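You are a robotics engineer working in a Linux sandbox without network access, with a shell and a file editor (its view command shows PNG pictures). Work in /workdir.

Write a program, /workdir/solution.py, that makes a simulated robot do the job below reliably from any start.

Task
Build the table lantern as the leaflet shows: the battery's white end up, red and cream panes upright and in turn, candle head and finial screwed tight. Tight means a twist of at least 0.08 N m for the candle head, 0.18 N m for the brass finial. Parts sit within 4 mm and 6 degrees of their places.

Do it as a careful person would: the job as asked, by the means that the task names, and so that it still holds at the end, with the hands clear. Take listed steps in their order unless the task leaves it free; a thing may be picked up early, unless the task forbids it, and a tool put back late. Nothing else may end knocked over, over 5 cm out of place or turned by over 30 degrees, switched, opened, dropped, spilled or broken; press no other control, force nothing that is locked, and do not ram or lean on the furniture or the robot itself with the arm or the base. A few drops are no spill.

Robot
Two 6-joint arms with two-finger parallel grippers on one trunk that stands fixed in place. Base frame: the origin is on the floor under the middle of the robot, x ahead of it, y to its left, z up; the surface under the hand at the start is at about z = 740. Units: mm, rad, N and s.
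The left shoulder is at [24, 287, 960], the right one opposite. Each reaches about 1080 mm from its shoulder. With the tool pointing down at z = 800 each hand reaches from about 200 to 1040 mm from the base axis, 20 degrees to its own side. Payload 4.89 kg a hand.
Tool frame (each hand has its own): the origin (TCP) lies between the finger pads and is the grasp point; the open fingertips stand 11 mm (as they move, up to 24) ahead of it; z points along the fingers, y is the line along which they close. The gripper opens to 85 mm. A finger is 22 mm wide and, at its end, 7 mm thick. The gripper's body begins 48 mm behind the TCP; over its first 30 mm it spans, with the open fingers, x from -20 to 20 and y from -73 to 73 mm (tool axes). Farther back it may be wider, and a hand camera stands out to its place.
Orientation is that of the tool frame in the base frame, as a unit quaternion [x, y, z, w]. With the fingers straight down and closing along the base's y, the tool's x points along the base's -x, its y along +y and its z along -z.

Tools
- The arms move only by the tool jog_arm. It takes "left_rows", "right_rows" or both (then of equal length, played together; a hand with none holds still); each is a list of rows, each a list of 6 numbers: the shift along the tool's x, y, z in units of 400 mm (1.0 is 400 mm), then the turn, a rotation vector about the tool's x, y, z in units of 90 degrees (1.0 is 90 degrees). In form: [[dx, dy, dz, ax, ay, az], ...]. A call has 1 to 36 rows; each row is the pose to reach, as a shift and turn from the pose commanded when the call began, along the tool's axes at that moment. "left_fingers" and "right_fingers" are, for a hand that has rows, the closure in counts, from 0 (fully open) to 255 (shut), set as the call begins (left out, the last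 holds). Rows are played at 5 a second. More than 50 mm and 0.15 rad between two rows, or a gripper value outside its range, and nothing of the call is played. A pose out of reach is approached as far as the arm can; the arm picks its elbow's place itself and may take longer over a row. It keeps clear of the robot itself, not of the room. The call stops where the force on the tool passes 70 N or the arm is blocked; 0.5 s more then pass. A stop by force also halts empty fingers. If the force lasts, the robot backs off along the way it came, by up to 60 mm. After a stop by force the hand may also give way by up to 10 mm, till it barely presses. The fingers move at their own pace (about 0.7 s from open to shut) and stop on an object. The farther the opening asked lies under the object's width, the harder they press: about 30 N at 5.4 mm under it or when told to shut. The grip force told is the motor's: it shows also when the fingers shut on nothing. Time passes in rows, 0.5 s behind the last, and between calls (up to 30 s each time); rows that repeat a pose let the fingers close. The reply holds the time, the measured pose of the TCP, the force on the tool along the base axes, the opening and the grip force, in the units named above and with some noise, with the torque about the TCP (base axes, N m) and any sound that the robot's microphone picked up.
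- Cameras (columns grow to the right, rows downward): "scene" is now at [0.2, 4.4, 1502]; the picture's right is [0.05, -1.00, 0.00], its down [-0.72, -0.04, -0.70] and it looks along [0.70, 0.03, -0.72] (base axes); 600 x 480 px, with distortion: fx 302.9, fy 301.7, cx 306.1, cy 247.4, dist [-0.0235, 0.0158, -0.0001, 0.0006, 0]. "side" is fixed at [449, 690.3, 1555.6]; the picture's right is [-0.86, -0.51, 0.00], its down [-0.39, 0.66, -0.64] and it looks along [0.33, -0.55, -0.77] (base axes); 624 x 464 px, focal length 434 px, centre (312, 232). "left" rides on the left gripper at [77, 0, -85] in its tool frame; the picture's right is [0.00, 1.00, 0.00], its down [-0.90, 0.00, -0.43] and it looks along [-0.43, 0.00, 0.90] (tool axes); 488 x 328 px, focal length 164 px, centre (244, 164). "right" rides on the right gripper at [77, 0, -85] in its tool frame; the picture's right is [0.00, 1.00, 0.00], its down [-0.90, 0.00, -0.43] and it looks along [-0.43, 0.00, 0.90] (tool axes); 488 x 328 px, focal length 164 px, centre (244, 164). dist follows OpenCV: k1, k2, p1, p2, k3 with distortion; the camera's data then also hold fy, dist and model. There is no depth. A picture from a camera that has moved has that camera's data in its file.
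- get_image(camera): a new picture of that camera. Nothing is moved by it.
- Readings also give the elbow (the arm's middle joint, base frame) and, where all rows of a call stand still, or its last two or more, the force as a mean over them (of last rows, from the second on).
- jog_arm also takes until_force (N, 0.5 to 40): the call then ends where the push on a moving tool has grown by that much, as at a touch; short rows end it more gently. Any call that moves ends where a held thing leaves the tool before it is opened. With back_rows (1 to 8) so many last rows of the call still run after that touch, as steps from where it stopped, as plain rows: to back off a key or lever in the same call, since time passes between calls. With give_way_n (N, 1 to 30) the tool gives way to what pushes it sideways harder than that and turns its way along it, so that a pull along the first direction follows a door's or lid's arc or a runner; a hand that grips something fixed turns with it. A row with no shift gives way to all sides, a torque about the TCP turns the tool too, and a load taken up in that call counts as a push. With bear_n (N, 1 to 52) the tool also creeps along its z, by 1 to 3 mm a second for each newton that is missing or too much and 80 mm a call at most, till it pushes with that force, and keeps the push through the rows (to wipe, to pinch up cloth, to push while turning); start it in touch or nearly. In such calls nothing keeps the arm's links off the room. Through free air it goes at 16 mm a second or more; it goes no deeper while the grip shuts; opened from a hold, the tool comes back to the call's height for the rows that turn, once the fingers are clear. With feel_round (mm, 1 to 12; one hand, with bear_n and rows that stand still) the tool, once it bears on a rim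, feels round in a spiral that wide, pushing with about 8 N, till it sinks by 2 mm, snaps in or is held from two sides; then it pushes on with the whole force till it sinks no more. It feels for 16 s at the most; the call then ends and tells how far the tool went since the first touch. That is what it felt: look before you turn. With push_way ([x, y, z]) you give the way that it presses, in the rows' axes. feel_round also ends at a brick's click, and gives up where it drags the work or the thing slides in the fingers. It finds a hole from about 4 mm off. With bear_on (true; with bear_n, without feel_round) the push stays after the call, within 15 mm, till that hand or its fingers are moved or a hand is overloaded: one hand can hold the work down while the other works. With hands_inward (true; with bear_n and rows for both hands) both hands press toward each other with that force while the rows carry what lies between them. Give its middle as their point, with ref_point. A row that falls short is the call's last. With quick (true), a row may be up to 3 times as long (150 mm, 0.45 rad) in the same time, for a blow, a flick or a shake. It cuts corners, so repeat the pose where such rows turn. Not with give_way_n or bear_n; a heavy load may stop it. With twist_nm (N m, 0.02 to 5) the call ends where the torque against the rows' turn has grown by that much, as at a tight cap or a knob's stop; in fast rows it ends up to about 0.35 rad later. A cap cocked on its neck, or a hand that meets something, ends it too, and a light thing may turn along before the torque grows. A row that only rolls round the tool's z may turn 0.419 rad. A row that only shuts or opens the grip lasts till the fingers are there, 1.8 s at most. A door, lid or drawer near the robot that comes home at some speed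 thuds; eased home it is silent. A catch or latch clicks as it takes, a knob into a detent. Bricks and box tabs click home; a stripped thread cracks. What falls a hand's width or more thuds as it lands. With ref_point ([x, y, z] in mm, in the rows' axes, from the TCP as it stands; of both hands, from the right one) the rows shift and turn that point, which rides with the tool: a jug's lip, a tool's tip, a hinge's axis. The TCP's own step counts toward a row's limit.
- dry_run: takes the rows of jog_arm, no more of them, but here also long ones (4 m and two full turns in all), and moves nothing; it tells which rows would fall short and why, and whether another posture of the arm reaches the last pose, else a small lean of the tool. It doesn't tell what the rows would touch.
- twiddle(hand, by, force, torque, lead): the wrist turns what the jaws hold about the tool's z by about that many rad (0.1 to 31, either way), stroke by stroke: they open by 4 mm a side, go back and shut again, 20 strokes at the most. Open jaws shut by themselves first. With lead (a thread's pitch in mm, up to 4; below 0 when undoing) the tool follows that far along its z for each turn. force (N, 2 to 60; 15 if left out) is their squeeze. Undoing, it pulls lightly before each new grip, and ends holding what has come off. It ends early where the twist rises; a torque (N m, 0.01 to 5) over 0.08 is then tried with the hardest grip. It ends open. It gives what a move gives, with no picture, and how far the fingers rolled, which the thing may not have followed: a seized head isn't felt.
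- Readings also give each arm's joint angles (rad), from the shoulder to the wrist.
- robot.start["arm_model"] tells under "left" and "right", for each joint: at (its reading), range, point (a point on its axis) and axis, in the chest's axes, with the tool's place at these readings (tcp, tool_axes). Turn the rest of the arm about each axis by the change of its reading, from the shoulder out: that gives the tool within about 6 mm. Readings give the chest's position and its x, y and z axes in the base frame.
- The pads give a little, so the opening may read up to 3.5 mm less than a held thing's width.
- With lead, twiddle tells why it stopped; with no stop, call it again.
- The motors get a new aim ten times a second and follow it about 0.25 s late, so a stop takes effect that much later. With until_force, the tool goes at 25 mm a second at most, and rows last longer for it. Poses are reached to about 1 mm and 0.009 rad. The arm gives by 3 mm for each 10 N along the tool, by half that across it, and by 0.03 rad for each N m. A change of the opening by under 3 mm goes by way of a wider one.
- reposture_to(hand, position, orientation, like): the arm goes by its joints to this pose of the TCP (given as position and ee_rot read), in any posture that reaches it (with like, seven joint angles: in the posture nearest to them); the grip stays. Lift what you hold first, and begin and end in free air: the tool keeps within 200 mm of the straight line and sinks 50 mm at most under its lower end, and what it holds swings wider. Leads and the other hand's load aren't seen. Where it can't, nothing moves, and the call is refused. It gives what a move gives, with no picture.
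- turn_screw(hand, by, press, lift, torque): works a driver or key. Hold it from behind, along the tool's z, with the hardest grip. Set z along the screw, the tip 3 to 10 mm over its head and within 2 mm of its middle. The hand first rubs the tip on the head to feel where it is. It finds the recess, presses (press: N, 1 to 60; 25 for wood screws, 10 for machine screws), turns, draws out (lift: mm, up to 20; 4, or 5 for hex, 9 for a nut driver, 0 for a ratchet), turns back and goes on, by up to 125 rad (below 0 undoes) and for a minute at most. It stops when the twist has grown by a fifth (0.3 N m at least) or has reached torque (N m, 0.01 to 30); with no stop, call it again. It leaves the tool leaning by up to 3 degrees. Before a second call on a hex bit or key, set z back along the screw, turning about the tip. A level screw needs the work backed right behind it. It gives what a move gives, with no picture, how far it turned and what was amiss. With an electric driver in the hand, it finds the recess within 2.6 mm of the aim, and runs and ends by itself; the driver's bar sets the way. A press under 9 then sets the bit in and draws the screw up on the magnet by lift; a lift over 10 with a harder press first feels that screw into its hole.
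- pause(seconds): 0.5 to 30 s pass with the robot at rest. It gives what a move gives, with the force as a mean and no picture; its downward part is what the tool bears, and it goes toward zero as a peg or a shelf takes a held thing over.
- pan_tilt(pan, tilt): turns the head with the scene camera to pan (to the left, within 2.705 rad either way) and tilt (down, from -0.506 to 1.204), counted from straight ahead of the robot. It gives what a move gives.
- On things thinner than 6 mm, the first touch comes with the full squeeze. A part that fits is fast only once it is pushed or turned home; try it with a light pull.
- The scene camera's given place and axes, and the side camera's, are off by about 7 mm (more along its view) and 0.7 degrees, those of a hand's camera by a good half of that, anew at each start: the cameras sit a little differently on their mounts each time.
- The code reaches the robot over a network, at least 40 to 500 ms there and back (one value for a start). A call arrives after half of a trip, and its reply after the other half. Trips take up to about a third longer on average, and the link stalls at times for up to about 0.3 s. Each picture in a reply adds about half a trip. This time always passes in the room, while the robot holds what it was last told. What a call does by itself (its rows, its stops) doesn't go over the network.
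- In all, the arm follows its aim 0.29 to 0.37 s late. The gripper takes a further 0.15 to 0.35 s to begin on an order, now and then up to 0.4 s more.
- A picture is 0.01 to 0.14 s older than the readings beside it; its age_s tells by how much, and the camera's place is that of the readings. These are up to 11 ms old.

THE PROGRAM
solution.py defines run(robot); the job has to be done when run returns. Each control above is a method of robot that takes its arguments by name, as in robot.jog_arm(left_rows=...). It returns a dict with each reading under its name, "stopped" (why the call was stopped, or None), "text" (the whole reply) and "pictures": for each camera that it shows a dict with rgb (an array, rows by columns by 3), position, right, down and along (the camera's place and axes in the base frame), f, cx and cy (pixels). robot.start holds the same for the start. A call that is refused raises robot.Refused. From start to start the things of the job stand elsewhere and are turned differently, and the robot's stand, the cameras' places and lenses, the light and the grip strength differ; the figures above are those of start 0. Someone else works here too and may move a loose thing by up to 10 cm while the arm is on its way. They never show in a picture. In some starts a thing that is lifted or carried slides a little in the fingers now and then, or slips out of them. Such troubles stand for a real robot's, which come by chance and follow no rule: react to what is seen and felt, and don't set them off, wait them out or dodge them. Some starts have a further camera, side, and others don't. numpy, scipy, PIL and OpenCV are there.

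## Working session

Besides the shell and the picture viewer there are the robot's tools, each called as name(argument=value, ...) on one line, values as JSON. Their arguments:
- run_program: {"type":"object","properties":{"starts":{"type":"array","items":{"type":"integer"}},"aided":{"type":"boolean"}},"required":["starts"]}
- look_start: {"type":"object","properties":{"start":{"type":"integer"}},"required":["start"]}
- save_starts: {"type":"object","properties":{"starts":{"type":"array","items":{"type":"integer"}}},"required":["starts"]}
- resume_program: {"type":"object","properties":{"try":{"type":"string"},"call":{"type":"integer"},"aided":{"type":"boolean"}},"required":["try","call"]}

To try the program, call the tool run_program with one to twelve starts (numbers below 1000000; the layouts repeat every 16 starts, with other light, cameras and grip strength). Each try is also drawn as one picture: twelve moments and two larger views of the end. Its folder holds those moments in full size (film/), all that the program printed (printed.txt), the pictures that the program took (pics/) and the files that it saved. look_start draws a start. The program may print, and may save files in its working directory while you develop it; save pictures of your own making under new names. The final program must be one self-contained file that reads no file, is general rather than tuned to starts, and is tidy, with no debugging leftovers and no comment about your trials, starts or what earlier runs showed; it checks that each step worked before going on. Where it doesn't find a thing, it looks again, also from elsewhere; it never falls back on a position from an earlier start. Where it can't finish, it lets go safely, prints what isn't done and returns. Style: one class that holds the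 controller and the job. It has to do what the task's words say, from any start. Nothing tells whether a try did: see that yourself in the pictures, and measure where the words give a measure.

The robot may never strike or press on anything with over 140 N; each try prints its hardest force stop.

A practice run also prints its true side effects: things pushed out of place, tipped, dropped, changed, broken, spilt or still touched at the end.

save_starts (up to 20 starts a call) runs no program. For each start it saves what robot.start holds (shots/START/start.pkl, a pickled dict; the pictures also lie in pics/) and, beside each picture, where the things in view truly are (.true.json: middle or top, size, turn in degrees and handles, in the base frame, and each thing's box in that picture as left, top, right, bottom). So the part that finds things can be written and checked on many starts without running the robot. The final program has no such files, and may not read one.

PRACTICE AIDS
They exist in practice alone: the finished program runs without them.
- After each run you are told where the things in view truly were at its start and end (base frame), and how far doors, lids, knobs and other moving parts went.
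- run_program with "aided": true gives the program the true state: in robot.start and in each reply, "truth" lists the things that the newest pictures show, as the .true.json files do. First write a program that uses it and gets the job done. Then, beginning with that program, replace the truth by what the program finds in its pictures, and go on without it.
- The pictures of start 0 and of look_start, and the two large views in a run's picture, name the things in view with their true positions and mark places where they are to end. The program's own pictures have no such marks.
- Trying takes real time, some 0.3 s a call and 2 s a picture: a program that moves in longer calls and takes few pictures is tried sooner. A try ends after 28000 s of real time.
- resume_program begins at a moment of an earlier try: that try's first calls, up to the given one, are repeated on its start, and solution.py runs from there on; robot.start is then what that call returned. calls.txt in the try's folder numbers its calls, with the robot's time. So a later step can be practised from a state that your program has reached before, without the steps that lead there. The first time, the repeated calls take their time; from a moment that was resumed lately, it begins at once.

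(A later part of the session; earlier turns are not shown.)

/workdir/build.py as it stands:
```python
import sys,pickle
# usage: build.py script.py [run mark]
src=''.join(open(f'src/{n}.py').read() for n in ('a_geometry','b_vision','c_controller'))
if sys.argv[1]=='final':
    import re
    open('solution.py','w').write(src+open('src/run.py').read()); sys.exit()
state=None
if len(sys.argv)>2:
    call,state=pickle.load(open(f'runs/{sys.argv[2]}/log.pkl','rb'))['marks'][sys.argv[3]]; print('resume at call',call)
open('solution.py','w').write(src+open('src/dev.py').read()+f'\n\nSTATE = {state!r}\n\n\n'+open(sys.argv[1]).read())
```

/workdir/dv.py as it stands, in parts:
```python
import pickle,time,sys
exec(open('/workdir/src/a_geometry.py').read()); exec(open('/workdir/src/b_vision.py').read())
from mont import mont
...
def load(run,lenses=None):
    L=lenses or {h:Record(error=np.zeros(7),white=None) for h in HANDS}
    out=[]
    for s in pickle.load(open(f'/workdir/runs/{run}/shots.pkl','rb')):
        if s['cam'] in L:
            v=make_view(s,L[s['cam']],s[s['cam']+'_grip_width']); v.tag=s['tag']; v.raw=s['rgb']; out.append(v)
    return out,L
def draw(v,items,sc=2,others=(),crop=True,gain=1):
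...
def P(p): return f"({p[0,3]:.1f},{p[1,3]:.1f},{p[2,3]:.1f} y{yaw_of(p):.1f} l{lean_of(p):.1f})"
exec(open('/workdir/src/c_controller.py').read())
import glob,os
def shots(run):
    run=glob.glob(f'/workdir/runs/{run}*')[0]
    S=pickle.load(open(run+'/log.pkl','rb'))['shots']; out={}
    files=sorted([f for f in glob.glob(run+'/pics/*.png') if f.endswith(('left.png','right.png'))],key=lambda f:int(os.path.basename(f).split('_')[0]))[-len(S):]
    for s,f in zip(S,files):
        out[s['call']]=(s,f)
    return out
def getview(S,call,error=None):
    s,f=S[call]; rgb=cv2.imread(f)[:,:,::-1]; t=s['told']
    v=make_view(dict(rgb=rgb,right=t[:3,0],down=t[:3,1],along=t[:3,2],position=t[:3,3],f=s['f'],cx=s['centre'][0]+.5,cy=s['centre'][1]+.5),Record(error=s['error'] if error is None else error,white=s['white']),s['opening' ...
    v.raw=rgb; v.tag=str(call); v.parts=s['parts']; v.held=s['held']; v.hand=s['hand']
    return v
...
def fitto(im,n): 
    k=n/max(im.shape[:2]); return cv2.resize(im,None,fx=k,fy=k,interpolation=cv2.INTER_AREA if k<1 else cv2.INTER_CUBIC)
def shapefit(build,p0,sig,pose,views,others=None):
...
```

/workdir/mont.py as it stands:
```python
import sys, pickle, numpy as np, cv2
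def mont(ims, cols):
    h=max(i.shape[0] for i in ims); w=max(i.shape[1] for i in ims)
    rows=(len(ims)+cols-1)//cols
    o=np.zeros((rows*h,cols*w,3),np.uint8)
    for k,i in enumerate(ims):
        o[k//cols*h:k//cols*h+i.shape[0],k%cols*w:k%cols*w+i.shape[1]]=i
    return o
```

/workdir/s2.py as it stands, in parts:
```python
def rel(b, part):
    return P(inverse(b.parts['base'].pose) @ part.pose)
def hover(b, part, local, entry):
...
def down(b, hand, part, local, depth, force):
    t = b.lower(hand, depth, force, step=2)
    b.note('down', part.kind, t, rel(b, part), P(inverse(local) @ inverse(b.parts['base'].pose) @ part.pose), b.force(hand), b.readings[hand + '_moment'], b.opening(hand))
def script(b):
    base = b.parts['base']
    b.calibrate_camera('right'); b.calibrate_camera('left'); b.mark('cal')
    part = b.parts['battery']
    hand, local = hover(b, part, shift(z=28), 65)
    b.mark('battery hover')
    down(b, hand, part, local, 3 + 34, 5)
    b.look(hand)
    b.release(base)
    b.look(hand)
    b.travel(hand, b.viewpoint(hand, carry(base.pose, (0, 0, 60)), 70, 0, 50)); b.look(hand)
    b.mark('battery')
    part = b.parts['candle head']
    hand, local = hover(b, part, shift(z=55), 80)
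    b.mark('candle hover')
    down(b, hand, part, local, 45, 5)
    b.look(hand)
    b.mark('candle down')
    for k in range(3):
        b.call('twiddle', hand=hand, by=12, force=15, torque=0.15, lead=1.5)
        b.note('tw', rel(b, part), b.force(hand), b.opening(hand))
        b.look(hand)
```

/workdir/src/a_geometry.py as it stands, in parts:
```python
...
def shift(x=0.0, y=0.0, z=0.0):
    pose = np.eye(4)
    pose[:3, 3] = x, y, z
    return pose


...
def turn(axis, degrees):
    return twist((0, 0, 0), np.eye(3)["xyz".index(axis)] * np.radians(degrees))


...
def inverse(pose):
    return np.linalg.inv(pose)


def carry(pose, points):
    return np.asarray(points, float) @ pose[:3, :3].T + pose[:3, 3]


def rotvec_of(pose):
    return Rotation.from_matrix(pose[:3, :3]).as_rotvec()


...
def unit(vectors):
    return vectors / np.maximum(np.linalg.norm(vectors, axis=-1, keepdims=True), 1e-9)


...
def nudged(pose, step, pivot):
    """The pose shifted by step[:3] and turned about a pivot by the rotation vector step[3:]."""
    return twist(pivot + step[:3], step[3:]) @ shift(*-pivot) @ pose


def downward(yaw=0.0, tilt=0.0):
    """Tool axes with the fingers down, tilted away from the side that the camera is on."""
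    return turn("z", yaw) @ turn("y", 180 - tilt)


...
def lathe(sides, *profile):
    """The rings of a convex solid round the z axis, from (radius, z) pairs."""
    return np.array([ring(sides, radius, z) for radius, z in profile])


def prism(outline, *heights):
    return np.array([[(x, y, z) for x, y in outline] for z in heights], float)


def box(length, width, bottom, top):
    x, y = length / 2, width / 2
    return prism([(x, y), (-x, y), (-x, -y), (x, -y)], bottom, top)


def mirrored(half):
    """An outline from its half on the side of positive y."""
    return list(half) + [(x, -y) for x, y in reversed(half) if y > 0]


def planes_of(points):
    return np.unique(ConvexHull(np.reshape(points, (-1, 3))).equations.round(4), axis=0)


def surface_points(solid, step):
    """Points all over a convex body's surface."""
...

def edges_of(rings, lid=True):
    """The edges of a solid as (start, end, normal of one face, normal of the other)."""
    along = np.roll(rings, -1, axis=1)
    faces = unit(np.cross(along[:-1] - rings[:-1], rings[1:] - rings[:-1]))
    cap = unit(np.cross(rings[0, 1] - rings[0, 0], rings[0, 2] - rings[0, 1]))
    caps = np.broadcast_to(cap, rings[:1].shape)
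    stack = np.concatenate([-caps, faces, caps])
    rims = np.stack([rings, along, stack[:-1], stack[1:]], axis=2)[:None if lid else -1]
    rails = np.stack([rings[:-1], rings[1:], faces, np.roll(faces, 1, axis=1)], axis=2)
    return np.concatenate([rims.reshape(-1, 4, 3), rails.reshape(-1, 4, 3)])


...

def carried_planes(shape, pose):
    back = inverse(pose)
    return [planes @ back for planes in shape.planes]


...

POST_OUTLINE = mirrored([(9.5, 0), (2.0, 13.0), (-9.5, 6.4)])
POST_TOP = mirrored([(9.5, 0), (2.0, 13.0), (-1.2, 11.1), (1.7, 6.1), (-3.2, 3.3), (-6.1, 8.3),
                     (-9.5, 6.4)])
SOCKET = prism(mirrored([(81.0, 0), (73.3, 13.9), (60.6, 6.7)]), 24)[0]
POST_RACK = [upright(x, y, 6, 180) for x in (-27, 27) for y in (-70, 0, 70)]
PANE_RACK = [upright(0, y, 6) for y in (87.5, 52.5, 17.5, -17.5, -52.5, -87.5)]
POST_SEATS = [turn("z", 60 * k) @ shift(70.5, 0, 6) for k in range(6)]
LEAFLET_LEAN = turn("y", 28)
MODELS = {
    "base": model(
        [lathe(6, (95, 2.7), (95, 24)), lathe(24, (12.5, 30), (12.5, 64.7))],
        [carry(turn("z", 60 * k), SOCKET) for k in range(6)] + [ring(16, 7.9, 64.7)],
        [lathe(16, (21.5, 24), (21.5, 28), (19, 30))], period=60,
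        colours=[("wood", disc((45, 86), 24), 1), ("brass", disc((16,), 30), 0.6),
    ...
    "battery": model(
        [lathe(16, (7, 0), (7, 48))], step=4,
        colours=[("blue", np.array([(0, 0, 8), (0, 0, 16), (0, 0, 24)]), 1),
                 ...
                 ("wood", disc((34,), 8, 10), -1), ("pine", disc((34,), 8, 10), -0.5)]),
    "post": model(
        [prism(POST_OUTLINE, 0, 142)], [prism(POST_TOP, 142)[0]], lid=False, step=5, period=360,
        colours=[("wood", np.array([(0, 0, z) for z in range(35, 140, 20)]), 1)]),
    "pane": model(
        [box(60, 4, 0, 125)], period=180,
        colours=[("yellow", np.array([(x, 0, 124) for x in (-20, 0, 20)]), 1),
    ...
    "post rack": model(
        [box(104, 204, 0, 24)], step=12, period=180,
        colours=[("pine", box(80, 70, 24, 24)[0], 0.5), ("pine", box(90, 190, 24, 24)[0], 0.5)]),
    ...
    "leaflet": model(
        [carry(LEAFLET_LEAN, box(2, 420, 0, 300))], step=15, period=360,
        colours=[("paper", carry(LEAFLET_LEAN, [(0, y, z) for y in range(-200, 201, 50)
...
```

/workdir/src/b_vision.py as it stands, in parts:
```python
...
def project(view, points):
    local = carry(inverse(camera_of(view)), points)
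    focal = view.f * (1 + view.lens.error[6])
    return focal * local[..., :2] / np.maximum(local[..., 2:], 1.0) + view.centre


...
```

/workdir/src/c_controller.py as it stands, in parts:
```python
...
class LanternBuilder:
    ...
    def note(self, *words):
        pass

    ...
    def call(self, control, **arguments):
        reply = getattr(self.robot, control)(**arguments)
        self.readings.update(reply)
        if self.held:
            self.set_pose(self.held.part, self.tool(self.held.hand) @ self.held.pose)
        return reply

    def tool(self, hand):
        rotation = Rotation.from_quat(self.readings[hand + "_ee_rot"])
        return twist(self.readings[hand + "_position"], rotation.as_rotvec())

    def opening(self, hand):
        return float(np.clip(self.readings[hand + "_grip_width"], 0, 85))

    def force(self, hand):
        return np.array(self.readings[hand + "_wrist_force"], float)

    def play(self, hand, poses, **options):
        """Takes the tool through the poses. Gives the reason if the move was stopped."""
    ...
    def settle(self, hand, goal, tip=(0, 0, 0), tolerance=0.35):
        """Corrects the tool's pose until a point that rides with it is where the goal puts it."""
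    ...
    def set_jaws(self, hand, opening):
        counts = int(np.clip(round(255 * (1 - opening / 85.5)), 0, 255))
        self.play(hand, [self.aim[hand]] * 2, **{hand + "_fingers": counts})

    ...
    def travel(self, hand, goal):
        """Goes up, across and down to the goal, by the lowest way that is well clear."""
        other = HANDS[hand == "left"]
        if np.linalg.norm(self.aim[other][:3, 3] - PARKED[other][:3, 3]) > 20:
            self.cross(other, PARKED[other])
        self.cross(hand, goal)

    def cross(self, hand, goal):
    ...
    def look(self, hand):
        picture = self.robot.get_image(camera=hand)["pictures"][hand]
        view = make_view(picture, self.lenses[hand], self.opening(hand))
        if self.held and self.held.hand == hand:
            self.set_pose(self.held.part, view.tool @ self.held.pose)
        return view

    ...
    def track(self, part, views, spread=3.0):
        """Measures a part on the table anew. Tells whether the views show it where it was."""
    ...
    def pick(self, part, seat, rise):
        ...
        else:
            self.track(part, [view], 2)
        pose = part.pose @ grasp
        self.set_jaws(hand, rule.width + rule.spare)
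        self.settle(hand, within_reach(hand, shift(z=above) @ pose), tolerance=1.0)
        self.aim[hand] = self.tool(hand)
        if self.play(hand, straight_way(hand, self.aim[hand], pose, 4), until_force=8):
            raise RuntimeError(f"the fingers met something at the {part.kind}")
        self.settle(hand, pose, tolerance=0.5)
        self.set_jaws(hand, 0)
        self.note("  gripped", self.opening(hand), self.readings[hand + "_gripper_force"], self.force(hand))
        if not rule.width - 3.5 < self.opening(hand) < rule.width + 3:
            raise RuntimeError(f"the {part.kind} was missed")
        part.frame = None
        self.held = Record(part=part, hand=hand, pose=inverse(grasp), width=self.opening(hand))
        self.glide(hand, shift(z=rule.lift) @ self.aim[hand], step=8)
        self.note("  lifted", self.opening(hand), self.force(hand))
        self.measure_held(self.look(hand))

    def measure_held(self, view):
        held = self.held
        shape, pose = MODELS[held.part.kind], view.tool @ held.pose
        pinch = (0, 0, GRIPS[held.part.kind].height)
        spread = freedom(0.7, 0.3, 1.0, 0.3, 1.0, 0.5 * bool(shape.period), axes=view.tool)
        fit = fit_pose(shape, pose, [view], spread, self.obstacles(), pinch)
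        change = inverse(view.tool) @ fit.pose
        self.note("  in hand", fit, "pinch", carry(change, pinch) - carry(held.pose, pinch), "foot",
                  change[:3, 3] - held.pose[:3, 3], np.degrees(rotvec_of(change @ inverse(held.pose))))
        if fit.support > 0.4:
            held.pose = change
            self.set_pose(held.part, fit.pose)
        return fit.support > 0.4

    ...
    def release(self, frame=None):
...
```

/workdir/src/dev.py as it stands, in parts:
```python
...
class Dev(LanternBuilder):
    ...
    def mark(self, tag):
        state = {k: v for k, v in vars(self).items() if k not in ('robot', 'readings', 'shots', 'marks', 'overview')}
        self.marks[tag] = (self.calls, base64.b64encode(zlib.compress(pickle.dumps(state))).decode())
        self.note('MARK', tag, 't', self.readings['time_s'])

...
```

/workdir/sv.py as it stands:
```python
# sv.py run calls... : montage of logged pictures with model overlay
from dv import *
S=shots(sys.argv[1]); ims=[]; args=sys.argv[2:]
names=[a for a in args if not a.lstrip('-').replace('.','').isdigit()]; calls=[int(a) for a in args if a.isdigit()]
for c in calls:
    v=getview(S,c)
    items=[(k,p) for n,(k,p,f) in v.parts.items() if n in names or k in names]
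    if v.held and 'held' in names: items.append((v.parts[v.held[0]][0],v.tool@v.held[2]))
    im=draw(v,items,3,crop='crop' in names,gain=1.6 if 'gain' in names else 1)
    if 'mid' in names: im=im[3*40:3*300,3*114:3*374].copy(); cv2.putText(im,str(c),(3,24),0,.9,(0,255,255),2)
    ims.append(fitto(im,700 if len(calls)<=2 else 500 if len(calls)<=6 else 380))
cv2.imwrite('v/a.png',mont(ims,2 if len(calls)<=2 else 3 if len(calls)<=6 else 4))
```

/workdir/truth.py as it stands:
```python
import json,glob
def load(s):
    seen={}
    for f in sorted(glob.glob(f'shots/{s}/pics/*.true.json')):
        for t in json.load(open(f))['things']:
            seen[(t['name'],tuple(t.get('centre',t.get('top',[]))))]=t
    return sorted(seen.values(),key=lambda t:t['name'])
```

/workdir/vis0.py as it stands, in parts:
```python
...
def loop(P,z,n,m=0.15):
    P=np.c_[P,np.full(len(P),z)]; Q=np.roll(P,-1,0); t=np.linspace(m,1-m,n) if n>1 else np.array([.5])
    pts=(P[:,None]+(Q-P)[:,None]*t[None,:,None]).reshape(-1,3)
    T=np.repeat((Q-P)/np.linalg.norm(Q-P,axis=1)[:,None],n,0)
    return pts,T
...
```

View /workdir/v/a.png

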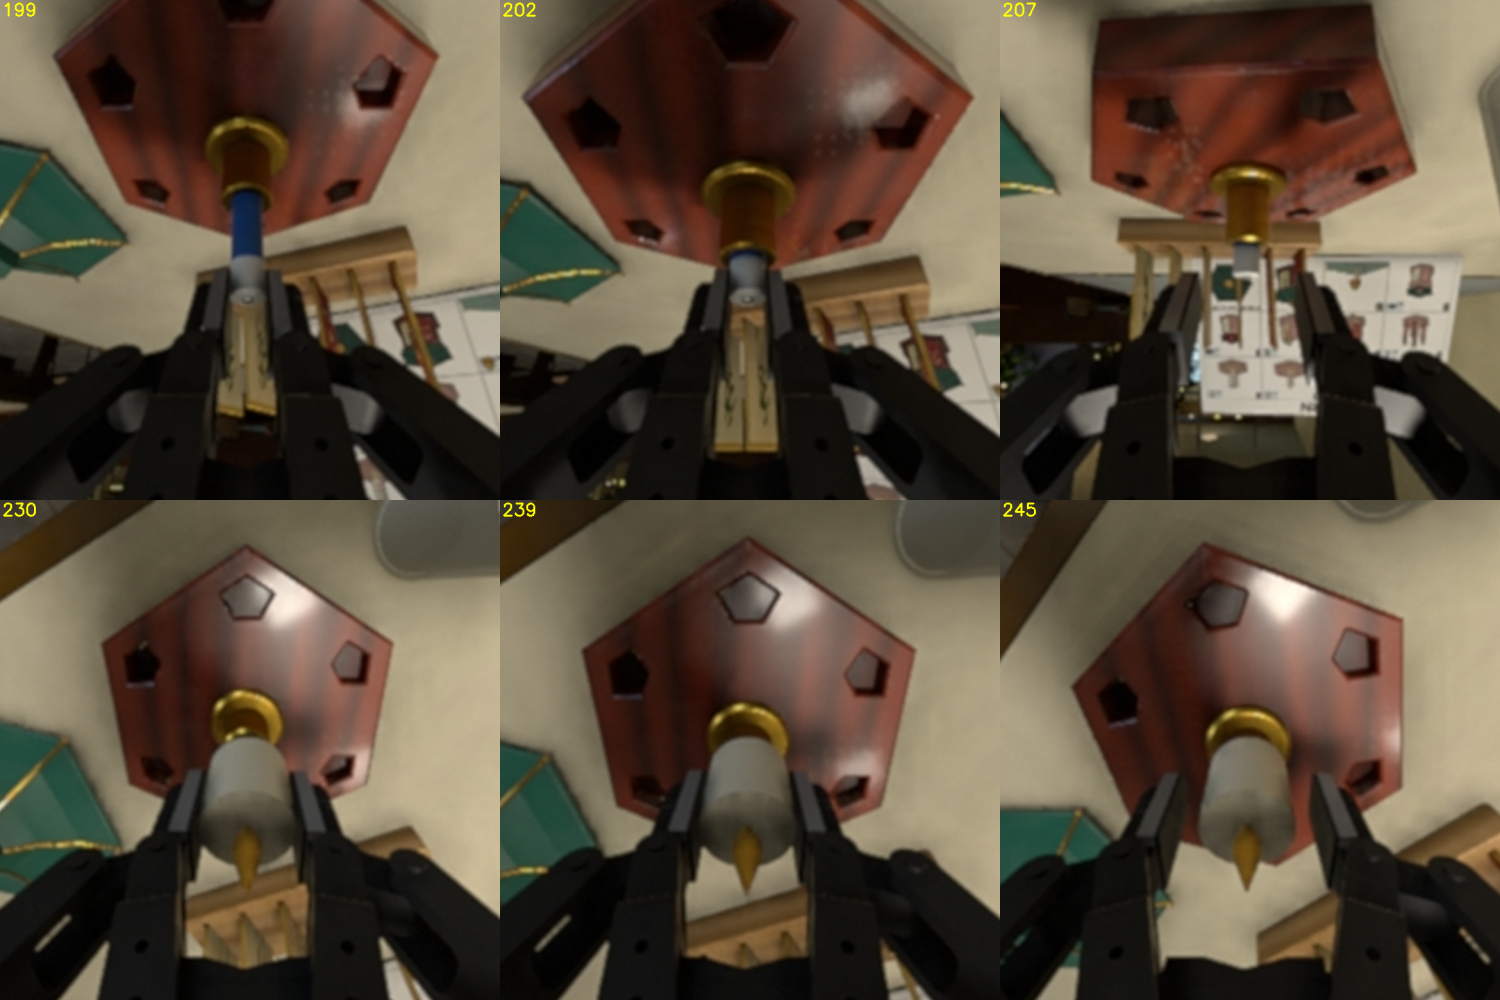

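```bash
cd /workdir && python3 - <<'E'
a=open('src/a_geometry.py').read()
a=a.replace('[lathe(16, (7, 0), (7, 48))], step=4,','[lathe(16, (7, 0), (7, 34)), lathe(16, (7, 34), (7, 48))], step=4,')
open('src/a_geometry.py','w').write(a)
c=open('src/c_controller.py').read()
c=c.replace('''        self.settle(hand, pose, tolerance=0.5)
        self.set_jaws(hand, 0)
''','''        self.settle(hand, pose, tolerance=0.5)
        self.set_jaws(hand, 0)
        grasp = inverse(part.pose) @ self.tool(hand)
''')
c=c.replace('''        self.held = Record(part=part, hand=hand, pose=inverse(grasp), width=self.opening(hand))
''','''        pinch = carry(inverse(grasp), (0, 0, rule.height))
        pose = nudged(inverse(grasp), np.array([0, -pinch[1], 0, 0, 0, 0]), pinch)
        self.held = Record(part=part, hand=hand, pose=pose, first=pose, width=self.opening(hand))
''')
c=c.replace("shape, pose = MODELS[held.part.kind], view.tool @ held.pose","shape, pose = MODELS[held.part.kind], view.tool @ getattr(held, 'first', held.pose)")
c=c.replace('''carry(change, pinch) - carry(held.pose, pinch), "foot",
                  change[:3, 3] - held.pose[:3, 3], np.degrees(rotvec_of(change @ inverse(held.pose))))''','''carry(change, pinch) - carry(held.first, pinch), "foot",
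                  change[:3, 3] - held.first[:3, 3], np.degrees(rotvec_of(change @ inverse(held.first))))''')
open('src/c_controller.py','w').write(c)
s=open('s2.py').read()
open('sx.py','w').write(s[:s.index('def script')])
E
cat sx.py > s3.py; cat >> s3.py <<'E'
def script(b):
    base = b.parts['base']; hand = 'left'; part = b.parts['candle head']
    b.call('twiddle', hand=hand, by=25, force=15, torque=0.12, lead=1.5)
    b.aim[hand] = b.tool(hand)
    b.note('tw', rel(b, part), b.force(hand), b.opening(hand))
    b.release(base); b.track(base, [b.look(hand)], 4)
    part.pose = base.pose @ shift(z=54.3)
    b.parts['battery'].pose = base.pose @ shift(z=32.5)
    b.mark('candle')
    part = b.parts['chimney']
    hand, local = hover(b, part, shift(z=24), 120)
    down(b, hand, part, local, 88, 5)
    v = b.look(hand); b.track(base, [v], 1); b.measure_held(v)
    b.settle(hand, shift(z=9) @ base.pose @ local @ inverse(b.held.pose), b.held.pose[:3, 3])
    down(b, hand, part, local, 20, 6)
    b.release(base); b.track(base, [b.look(hand)], 2)
    b.mark('chimney')
    for k, n in enumerate((0, 1, 2, 3, 4, 5)):
        part = b.parts[f'post {n}']
        hand, local = hover(b, part, POST_SEATS[k], 24)
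        b.mark(f'post {k} hover')
        down(b, hand, part, local, 30, 8)
        b.look(hand)
        if (inverse(base.pose) @ part.pose)[2, 3] > 20: return
        b.release(base); b.track(base, [b.look(hand)], 2)
        b.mark(f'post {k}')
E
python3 build.py s3.py 010_start0 'candle down'
```

```text
resume at call 239
```

resume_program(try="010_start0", call=239)

```text
start 0: the program ran to its end; ended at 964 s after 116 calls; force stops 0; side effects: lantern post is still touched; picture: runs/011_start0/film.png
truly, at the start (base frame, mm): lantern base middle [824.0, 188.0, 772.0], turned 15.0 degrees; lantern post middle [831.0, 492.0, 817.0], turned 179.0 degrees; red lantern pane middle [857.0, 36.0, 808.0], turned -2.0 degrees; lantern post middle [829.0, 422.0, 817.0], turned 179.0 degrees; cream lantern pane middle [853.0, -69.0, 808.0], turned -2.0 degrees; lantern post middle [827.0, 352.0, 817.0], turned 179.0 degrees; red lantern pane middle [856.0, 1.0, 808.0], turned -2.0 degrees; lantern post middle [885.0, 491.0, 817.0], turned 179.0 degrees; cream lantern pane middle [852.0, -104.0, 808.0], turned -2.0 degrees; lantern post middle [883.0, 421.0, 817.0], turned 179.0 degrees; red lantern pane middle [855.0, -34.0, 808.0], turned -2.0 degrees; lantern post middle [881.0, 351.0, 817.0], turned 179.0 degrees; cream lantern pane middle [851.0, -139.0, 808.0], turned -2.0 degrees; blue battery middle [986.0, 448.0, 764.0], turned -65.0 degrees; frosted chimney middle [614.0, 111.0, 790.0], turned 4.0 degrees; lantern crown middle [652.0, 408.0, 779.0], turned -94.0 degrees
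truly, at the end (base frame, mm): lantern base middle [664.0, -20.0, 772.0], turned -32.0 degrees; lantern post middle [831.0, 492.0, 817.0], turned 179.0 degrees; red lantern pane middle [857.0, 36.0, 808.0], turned -2.0 degrees; lantern post middle [728.0, 12.0, 837.0], turned 28.0 degrees; cream lantern pane middle [853.0, -69.0, 808.0], turned -2.0 degrees; lantern post middle [724.0, -57.0, 821.0], turned -32.0 degrees; red lantern pane middle [856.0, 1.0, 808.0], turned -2.0 degrees; lantern post middle [885.0, 491.0, 817.0], turned 179.0 degrees; cream lantern pane middle [852.0, -104.0, 808.0], turned -2.0 degrees; lantern post middle [883.0, 421.0, 817.0], turned 179.0 degrees; red lantern pane middle [855.0, -34.0, 808.0], turned -2.0 degrees; lantern post middle [881.0, 351.0, 817.0], turned 179.0 degrees; cream lantern pane middle [851.0, -139.0, 808.0], turned -2.0 degrees; blue battery middle [665.0, -20.0, 797.0], turned -38.0 degrees; frosted chimney middle [665.0, -20.0, 816.0], turned 2.0 degrees; lantern crown middle [652.0, 408.0, 779.0], turned -94.0 degrees
0.23  0.06] foot [-3.21 -0.36  0.02] [ 0.26 -1.18  0.16]
[308]   track base 0.43 (664.1,-19.2,740.0 y-32.5 l0.0) s0.98 n144 [-0.02 -0.22]
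[308]   in hand (721.5,-56.8,777.1 y-32.3 l0.8) s0.69 n38 pinch [-0.39  0.12  0.1 ] foot [-1.09 -0.14  0.09] [ 0.12 -0.32  0.09]
[315]   track base 0.44 (664.3,-19.3,740.0 y-32.5 l0.0) s0.97 n147 [ 0.22 -0.05]
[315]   in hand (722.4,-58.6,767.1 y-32.7 l0.6) s0.65 n40 pinch [-0.08  0.19  0.36] foot [ 0.85 -0.06  0.37] [0.11 0.42 0.13]
[316] hover post (0.3,0.1,19.9 y0.1 l0.3) [-1.  -1.4 -0.1]
[316] MARK post 0 hover t 893.1
[317]     < jog_arm stopped in row 9 (left hand): the force on the tool changed by as much as was asked; the commanded pose now lies on the row's line, as far along as the tool got | stopped in row 9 (left hand): the force on the tool changed by as much as was asked; the commanded pose now lies on the row's line, as far along as the tool got
[317] down post True (70.7,1.4,16.2 y0.1 l0.5) (0.2,1.4,10.2 y0.1 l0.5) [-0.2 -0.3  0.6] [-0.09, 0.03, -0.02] 18.7
[321]   track base 0.42 (664.5,-19.3,740.0 y-32.5 l0.0) s0.90 n185 [0.21 0.02]
[321] MARK post 0 t 901.5
[321] plan post ('left', 0, 270, 24)
[324]   track post rack 0.77 (856.0,421.8,740.0 y-1.5 l0.0) s0.60 n250 [-0.34 -0.36]
[326]   in rack (829.5,422.6,746.0 y178.8 l0.3) s0.65 n42 [0.53 0.11 0.  ]
[333]   gripped 18.5 29.6 [0.2 0.5 0.1]
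[334]   lifted 18.5 [0.  0.1 0. ]
[335]   in hand (829.4,424.6,774.9 y178.7 l0.5) s0.78 n40 pinch [-0.33  0.25 -0.34] foot [-1.17  0.37 -0.34] [-0.05 -0.38  0.11]
[338]   track base 0.45 (664.5,-19.4,740.0 y-32.2 l0.0) s0.81 n146 [ 0.   -0.08]
[338]   in hand (725.2,16.7,777.1 y27.8 l1.9) s0.77 n42 pinch [ 0.34 -0.11  0.54] foot [ 4.17 -0.02  0.47] [-0.04  1.74  0.03]
[346]   track base 0.46 (664.7,-19.4,740.0 y-32.1 l0.0) s0.77 n149 [ 0.16 -0.09]
[346]   in hand (726.6,14.5,767.6 y27.8 l0.0) s0.76 n43 pinch [ 0.61 -0.07  0.8 ] foot [ 4.85 -0.09  0.71] [0.01 1.93 0.01]
[353] hover post (-0.6,-0.5,20.7 y-0.1 l0.1) [ 0.7  0.3 -0.4]
[353] MARK post 1 hover t 961.2
[354]     < jog_arm stopped in row 5 (left hand): the force on the tool changed by as much as was asked; the commanded pose now lies on the row's line, as far along as the tool got | stopped in row 5 (left hand): the force on the tool changed by as much as was asked; the commanded pose now lies on the row's line, as far along as the tool got
[354] down post True (35.5,61.0,25.2 y60.0 l0.3) (0.0,-0.2,19.2 y-0.0 l0.3) [-0.3  0.5  1.2] [-0.02, -0.04, -0.01] 18.5
```

```bash
cd /workdir && grep -v "track base\|candidate" runs/011_start0/printed.txt | cut -c1-170 | head -32; python3 sv.py 011 308 315 318 338 346 355 mid held gain
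```

```text
[240]     < twiddle the twist at the wrist rose to the torque asked for | fingers rolled: 15.568 | strokes: 8 | stopped: the twist at the wrist rose to the torque asked f
[240] tw (0.4,-0.7,54.3 y-48.2 l0.7) [-0.6 -0.4  0. ] 50.2
[243] MARK candle t 748.1
[243] plan chimney ('left', 0, 345, 0)
[246]   track chimney 0.59 (615.0,111.0,740.0 y-0.0 l0.0) s0.76 n51 [ 0.25 -0.33]
[248]   track chimney 0.63 (615.1,111.1,740.0 y-0.0 l0.0) s0.67 n60 [0.11 0.13]
[260]   gripped 53.0 30.0 [ 0.4 -0.1  3.3]
[261]   lifted 53.0 [ 0.4  0.  -1.8]
[262]   in hand (615.3,113.9,752.9 y0.0 l0.2) s0.83 n49 pinch [ 0.17  0.19 -0.98] foot [ 0.24  0.07 -0.98] [0.08 0.05 0.  ]
[264]   in hand (664.0,-19.4,874.0 y-2.4 l0.5) s0.87 n49 pinch [ 0.3   0.15 -1.3 ] foot [ 0.34 -0.12 -1.3 ] [0.18 0.03 0.  ]
[272]   in hand (664.9,-20.1,862.9 y-2.4 l0.4) s0.84 n49 pinch [ 0.32  0.13 -1.3 ] foot [ 0.33 -0.16 -1.3 ] [0.19 0.01 0.  ]
[279] hover chimney (-0.8,-0.5,98.3 y-0.2 l0.2) [ 0.8  0.3 -1.7]
[282] down chimney False (-0.1,1.1,35.2 y29.8 l0.2) (0.4,1.0,11.2 y-0.2 l0.2) [ 0.2 -0.2 -1. ] [-0.02, 0.0, 0.01] 53.0
[283]   in hand (664.1,-17.6,775.5 y-2.4 l0.3) s0.95 n49 pinch [ 0.43  0.11 -1.52] foot [ 0.61 -0.22 -1.53] [0.21 0.12 0.  ]
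[288]     < jog_arm stopped in row 6 (left hand): the force on the tool changed by as much as was asked; the commanded pose now lies on the row's line, as far along as th
[288] down chimney True (0.9,0.1,27.7 y29.9 l0.2) (0.8,-0.3,3.7 y-0.1 l0.2) [-1.2 -1.   0.2] [-0.03, 0.01, 0.0] 53.0
[291] MARK chimney t 843.6
[291] plan post ('left', 0, 90, 26)
[294]   track post rack 0.75 (856.4,422.2,740.0 y-1.4 l0.0) s0.60 n206 [-3.31  0.72]
[296]   in rack (827.9,352.4,746.0 y179.0 l0.2) s0.70 n41 [ 0.24 -0.47  0.  ]
[303]   gripped 19.0 30.0 [-0.2 -0.3 -0.5]
[304]   lifted 19.0 [-0.4  0.1 -0.9]
[305]   in hand (828.9,349.6,773.6 y178.9 l1.2) s0.74 n38 pinch [-0.62  0.23  0.06] foot [-3.21 -0.36  0.02] [ 0.26 -1.18  0.16]
[308]   in hand (721.5,-56.8,777.1 y-32.3 l0.8) s0.69 n38 pinch [-0.39  0.12  0.1 ] foot [-1.09 -0.14  0.09] [ 0.12 -0.32  0.09]
[315]   in hand (722.4,-58.6,767.1 y-32.7 l0.6) s0.65 n40 pinch [-0.08  0.19  0.36] foot [ 0.85 -0.06  0.37] [0.11 0.42 0.13]
[316] hover post (0.3,0.1,19.9 y0.1 l0.3) [-1.  -1.4 -0.1]
[316] MARK post 0 hover t 893.1
[317]     < jog_arm stopped in row 9 (left hand): the force on the tool changed by as much as was asked; the commanded pose now lies on the row's line, as far along as th
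[317] down post True (70.7,1.4,16.2 y0.1 l0.5) (0.2,1.4,10.2 y0.1 l0.5) [-0.2 -0.3  0.6] [-0.09, 0.03, -0.02] 18.7
[321] MARK post 0 t 901.5
[321] plan post ('left', 0, 270, 24)
[324]   track post rack 0.77 (856.0,421.8,740.0 y-1.5 l0.0) s0.60 n250 [-0.34 -0.36]
```

View /workdir/v/a.png

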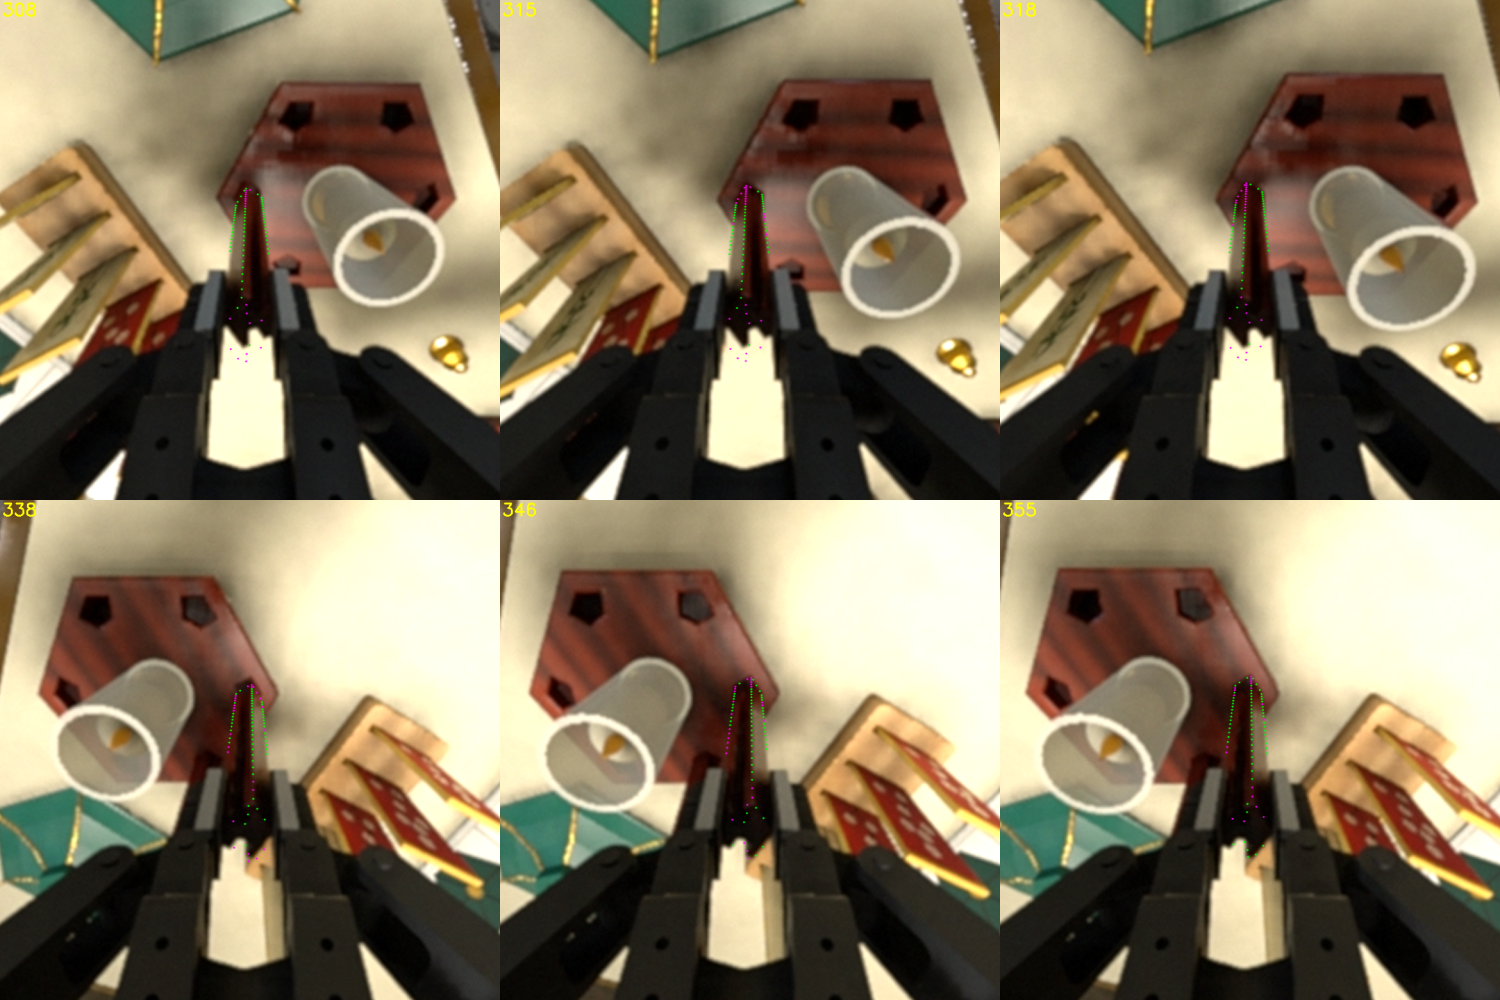

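```bash
cd /workdir && cat > t9.py <<'E'
from dv import *
S=shots('011'); ims=[]
for c in (296,305,308,326,335,338):
    v=getview(S,c)
    n='post 0' if c<320 else 'post 1'
    if v.held:
        first=getview(S,305 if c<320 else 335).held[2]; p=v.tool@first
    else: p=v.parts[n][1]
    im=draw(v,[('post',p)],6,crop=False,gain=2)
    px=project(v,carry(p,[(0,0,0),(0,0,142)])); cx,cy=px.mean(0)
    im=im[int(6*(cy-60)):int(6*(cy+70)),int(6*(cx-21)):int(6*(cx+21))].copy(); cv2.putText(im,str(c),(3,24),0,.9,(0,255,255),2); ims.append(im)
cv2.imwrite('v/a.png',mont(ims,6))
E
python3 t9.py
```

```text
(no output)
```

View /workdir/v/a.png

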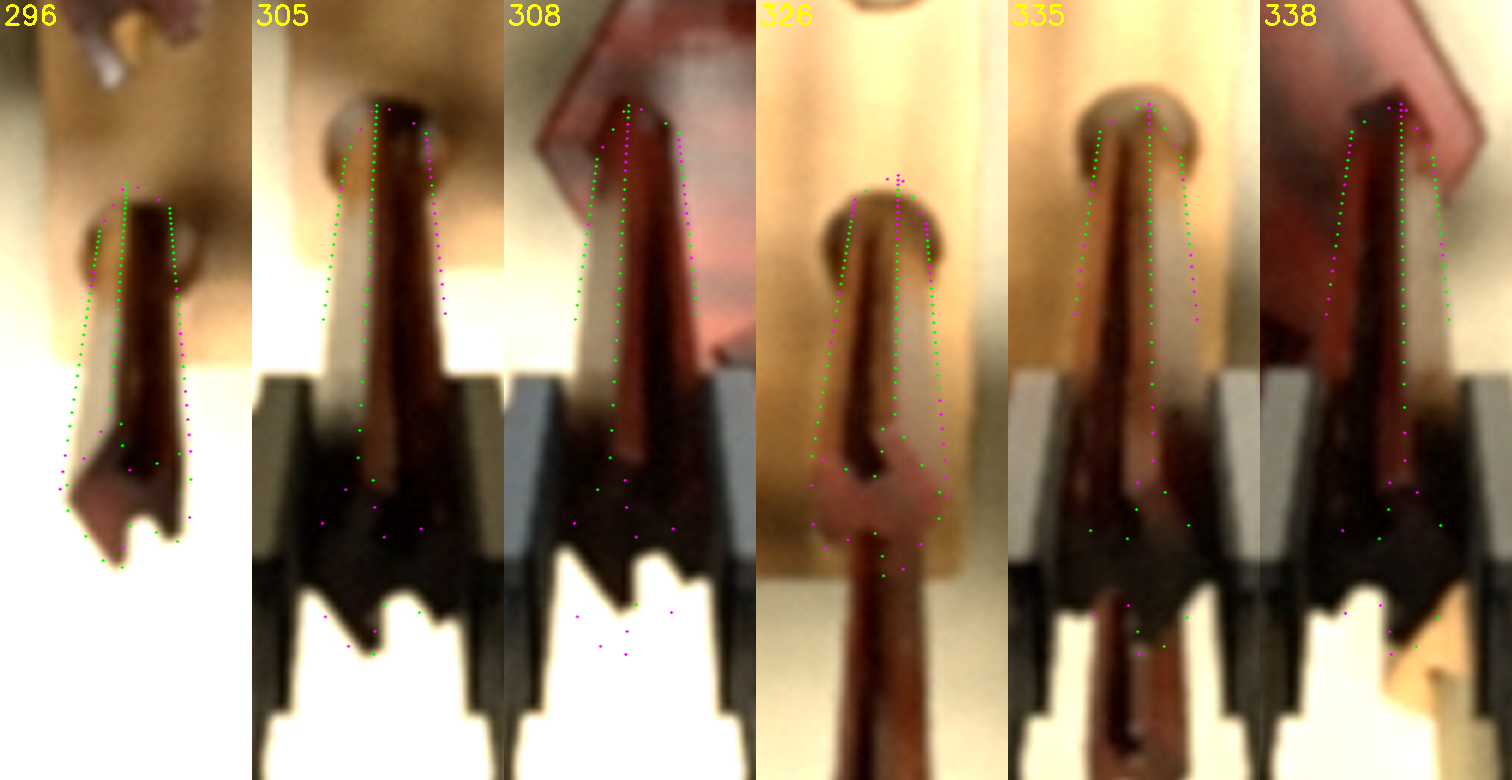

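```bash
cd /workdir && python3 - <<'E'
a=open('src/a_geometry.py').read()
i=a.index('def edges_of');j=a.index('def carried_planes')
a=a[:i]+'''def edges_of(rings):
    """The edges of a solid as (start, end, normal of one face, normal of the other)."""
    along = np.roll(rings, -1, axis=1)
    faces = unit(np.cross(along[:-1] - rings[:-1], rings[1:] - rings[:-1]))
    caps = np.broadcast_to(unit(np.cross(rings[0], along[0]).sum(axis=0)), rings[:1].shape)
    stack = np.concatenate([-caps, faces, caps])
    rims = np.stack([rings, along, stack[:-1], stack[1:]], axis=2)
    rails = np.stack([rings[:-1], rings[1:], faces, np.roll(faces, 1, axis=1)], axis=2)
    return np.concatenate([rims.reshape(-1, 4, 3), rails.reshape(-1, 4, 3)])


def outline_edges(loop):
    up = np.broadcast_to([0.0, 0.0, 1.0], loop.shape)
    return np.stack([loop, np.roll(loop, -1, axis=0), up, up], axis=1)


def model(bodies=(), marks=(), fill=(), hollow=(), steps=(6, 6), period=0, colours=()):
    """A part's model.

    bodies are convex and show their edges, fill is convex and shows none, hollow bodies give
    edges alone, and marks are outlines on top faces. Level and upright edges are sampled at the
    two steps. The part looks the same after a turn by period (0: after any turn). Each entry of
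    colours names a material, points that show it, and a weight (below 0: they don't show it).
    """
    samples = []
    edges = [edges_of(body) for body in [*bodies, *hollow]] + [outline_edges(m) for m in marks]
    for start, end, one, other in np.concatenate(edges):
        count = max(1, int(np.linalg.norm(end - start) / steps[int(start[2] != end[2])]))
        samples += [(start + (end - start) * (k + 0.5) / count, unit(end - start), one, other)
                    for k in range(count)]
    points, tangents, one, other = np.array(samples).transpose(1, 0, 2)
    solids = [solid.reshape(-1, 3) for solid in [*bodies, *fill]]
    corners = np.concatenate(solids)
    return Record(points=points, tangents=tangents, one=one, other=other, period=period,
                  colours=list(colours), solids=solids, planes=[planes_of(s) for s in solids],
                  skin=np.concatenate([surface_points(solid, 12) for solid in solids]),
                  height=corners[:, 2].max(), radius=np.hypot(*corners[:, :2].T).max())


'''+a[j:]
a=a.replace('step=4,','steps=(3, 4),').replace('step=12,','steps=(12, 12),').replace('step=15,','steps=(15, 15),')
i=a.index('POST_OUTLINE =');j=a.index('SOCKET =')
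a=a[:i]+'''def post_model(side=15.0, thick=13.3, lip=3.7, slot=5.6, depth=5.8, height=142.0, **facts):
    """A post is the corner of a hexagonal wall, with a groove for a pane at either end."""
    apex, along, inward = np.array([9.3, 0]), np.array([-0.5, 0.866]), np.array([-0.866, -0.5])
    end, outer, floor, back, inner, heel = (
        tuple(apex + along * (side - deep) + inward * across) for deep, across in
        ((0, 0), (0, lip), (depth, lip), (depth, lip + slot), (0, lip + slot), (0, thick)))
    wing = [tuple(apex), end, outer, floor]
    pieces = [wing, [(x, -y) for x, y in wing], mirrored([tuple(apex), floor, back]),
              mirrored([back, inner, heel])]
    outline = mirrored([tuple(apex), end, outer, floor, back, inner, heel])
    return model(fill=[prism(piece, 0, height) for piece in pieces],
                 hollow=[prism(outline, 0, height)], steps=(1.8, 12), period=360, **facts)


'''+a[j:]
i=a.index('    "post": model(');j=a.index('    "pane": model(')
a=a[:i]+'''    "post": post_model(colours=[("wood", np.array([(0, 0, z) for z in range(35, 140, 20)]), 1)]),
'''+a[j:]
a=a.replace('[box(60, 4, 0, 125)], period=180','[box(60, 4, 0, 125)], steps=(1.3, 8), period=180')
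a=a.replace('''    caps = np.broadcast_to(unit(np.cross(rings[0], along[0]).sum(axis=0)), rings[:1].shape)''','''    caps = np.broadcast_to(unit(np.cross(rings[0], along[0]).sum(axis=0)), rings[:1].shape)''')
a=a.replace("POST_SEATS = [turn(\"z\", 60 * k) @ shift(70.5, 0, 6) for k in range(6)]","POST_SEATS = [turn(\"z\", 60 * k) @ shift(70.7, 0, 10) for k in range(6)]")
open('src/a_geometry.py','w').write(a)
E
cat > t10.py <<'E'
from dv import *
S=shots('011'); S9=shots('009'); v=getview(S,326); err=v.lens.error
V5,L=load('005_start0'); V3,_=load('003_start0',L); L['left'].error=err
V=[getview(S,c) for c in (294,296,324,326)]+[v for v in V5+V3 if v.tag in('post_above','post_at','posts','posts_top')]
rack=v.parts['post rack'][1]; print(P(rack))
oth=[pl for n in (2,3,4,5) for pl in carried_planes(MODELS['post'],v.parts[f'post {n}'][1])]+carried_planes(MODELS['post rack'],rack)
sh,pose=shapefit(lambda p:post_model(*p),[15.01,13.3,3.7,5.6,5.8,142.1],[1,1,1,1,1,2],v.parts['post 1'][1],V,lambda v:oth)
ims=[fitto(draw(w,[(sh,pose)],6,others=oth,gain=1.5),520) for w in V]
cv2.imwrite('v/a.png',mont([cv2.resize(i,None,fx=min(1,200/i.shape[1]),fy=min(1,200/i.shape[1])) for i in ims],8))
E
python3 t10.py
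```

```text
(856.0,421.8,740.0 y-1.5 l0.0)
[ 14.35  12.52   3.48   4.87   5.79 142.36] [0.12 0.16 0.13 0.15 0.16 0.18] (829.2,422.3,746.0 y178.6 l0.0) [0.51 0.43 0.35 0.34 0.3  0.48 0.28 0.44]
```

View /workdir/v/a.png

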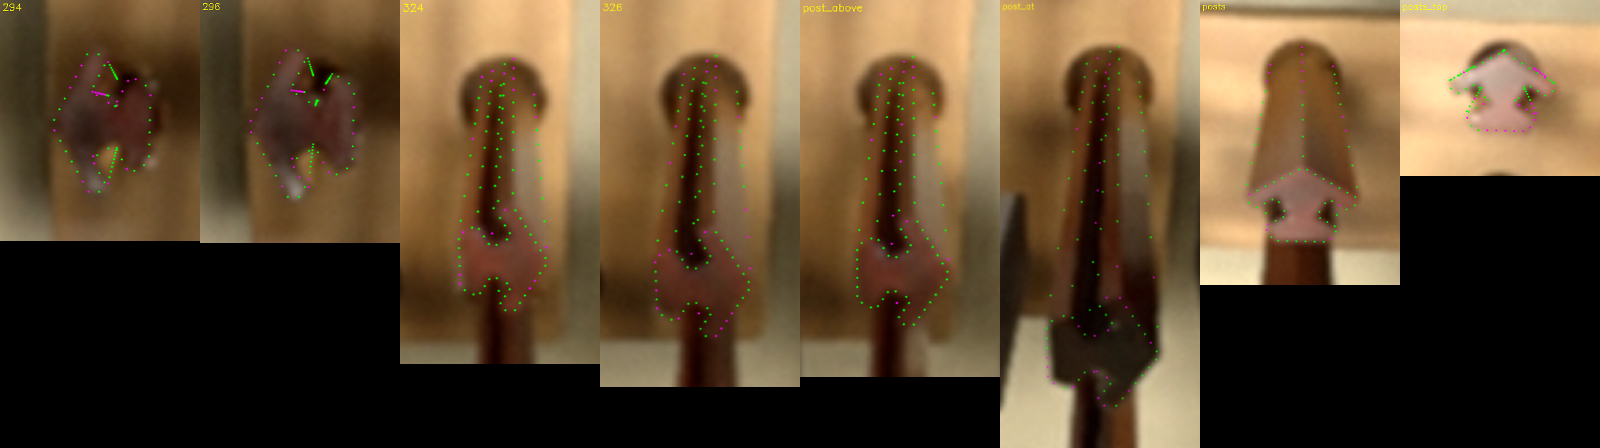

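```bash
cd /workdir && sed -i 's/def post_model(side=15.0, thick=13.3, lip=3.7, slot=5.6, depth=5.8, height=142.0/def post_model(side=14.45, thick=12.7, lip=3.6, slot=5.0, depth=5.8, height=142.2/; s/np.array(\[9.3, 0\])/np.array([9.1, 0])/; s/shift(70.7, 0, 10)/shift(70.6, 0, 10)/' src/a_geometry.py && cat sx.py > s4.py; cat >> s4.py <<'E'
def script(b):
    h='left'; goal=shift(720,40,960)@downward(30)
    b.travel(h,goal)
    tip=(0,0,130)
    def e(): return (carry(b.tool(h),tip)-carry(goal,tip))
    def r(): return rotvec_of(b.tool(h)@inverse(goal))*1000
    out=[]
    for k in range(4):
        print('still',e(),r(),b.readings['time_s']); b.play(h,[b.aim[h]]*3)
    for name,d in (('x',(1,0,0)),('y',(0,1,0))):
        out=[]
        for s in [1]*7+[-1]*12+[1]*5:
            b.play(h,[shift(*np.array(d)*.3*s)@b.aim[h]]); out.append(e())
        print(name); print(np.array(out).T.round(1))
    out=[]
    for k in range(10):
        b.play(h,[shift(z=-1.5)@b.aim[h]]); out.append(e())
    print('z'); print(np.array(out).T.round(1))
    out=[]
    for k in range(6):
        b.play(h,[shift(z=2.5)@b.aim[h]]); out.append(e())
    print('up'); print(np.array(out).T.round(1))
E
python3 build.py s4.py 011_start0 'post 0'
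```

```text
resume at call 321
```

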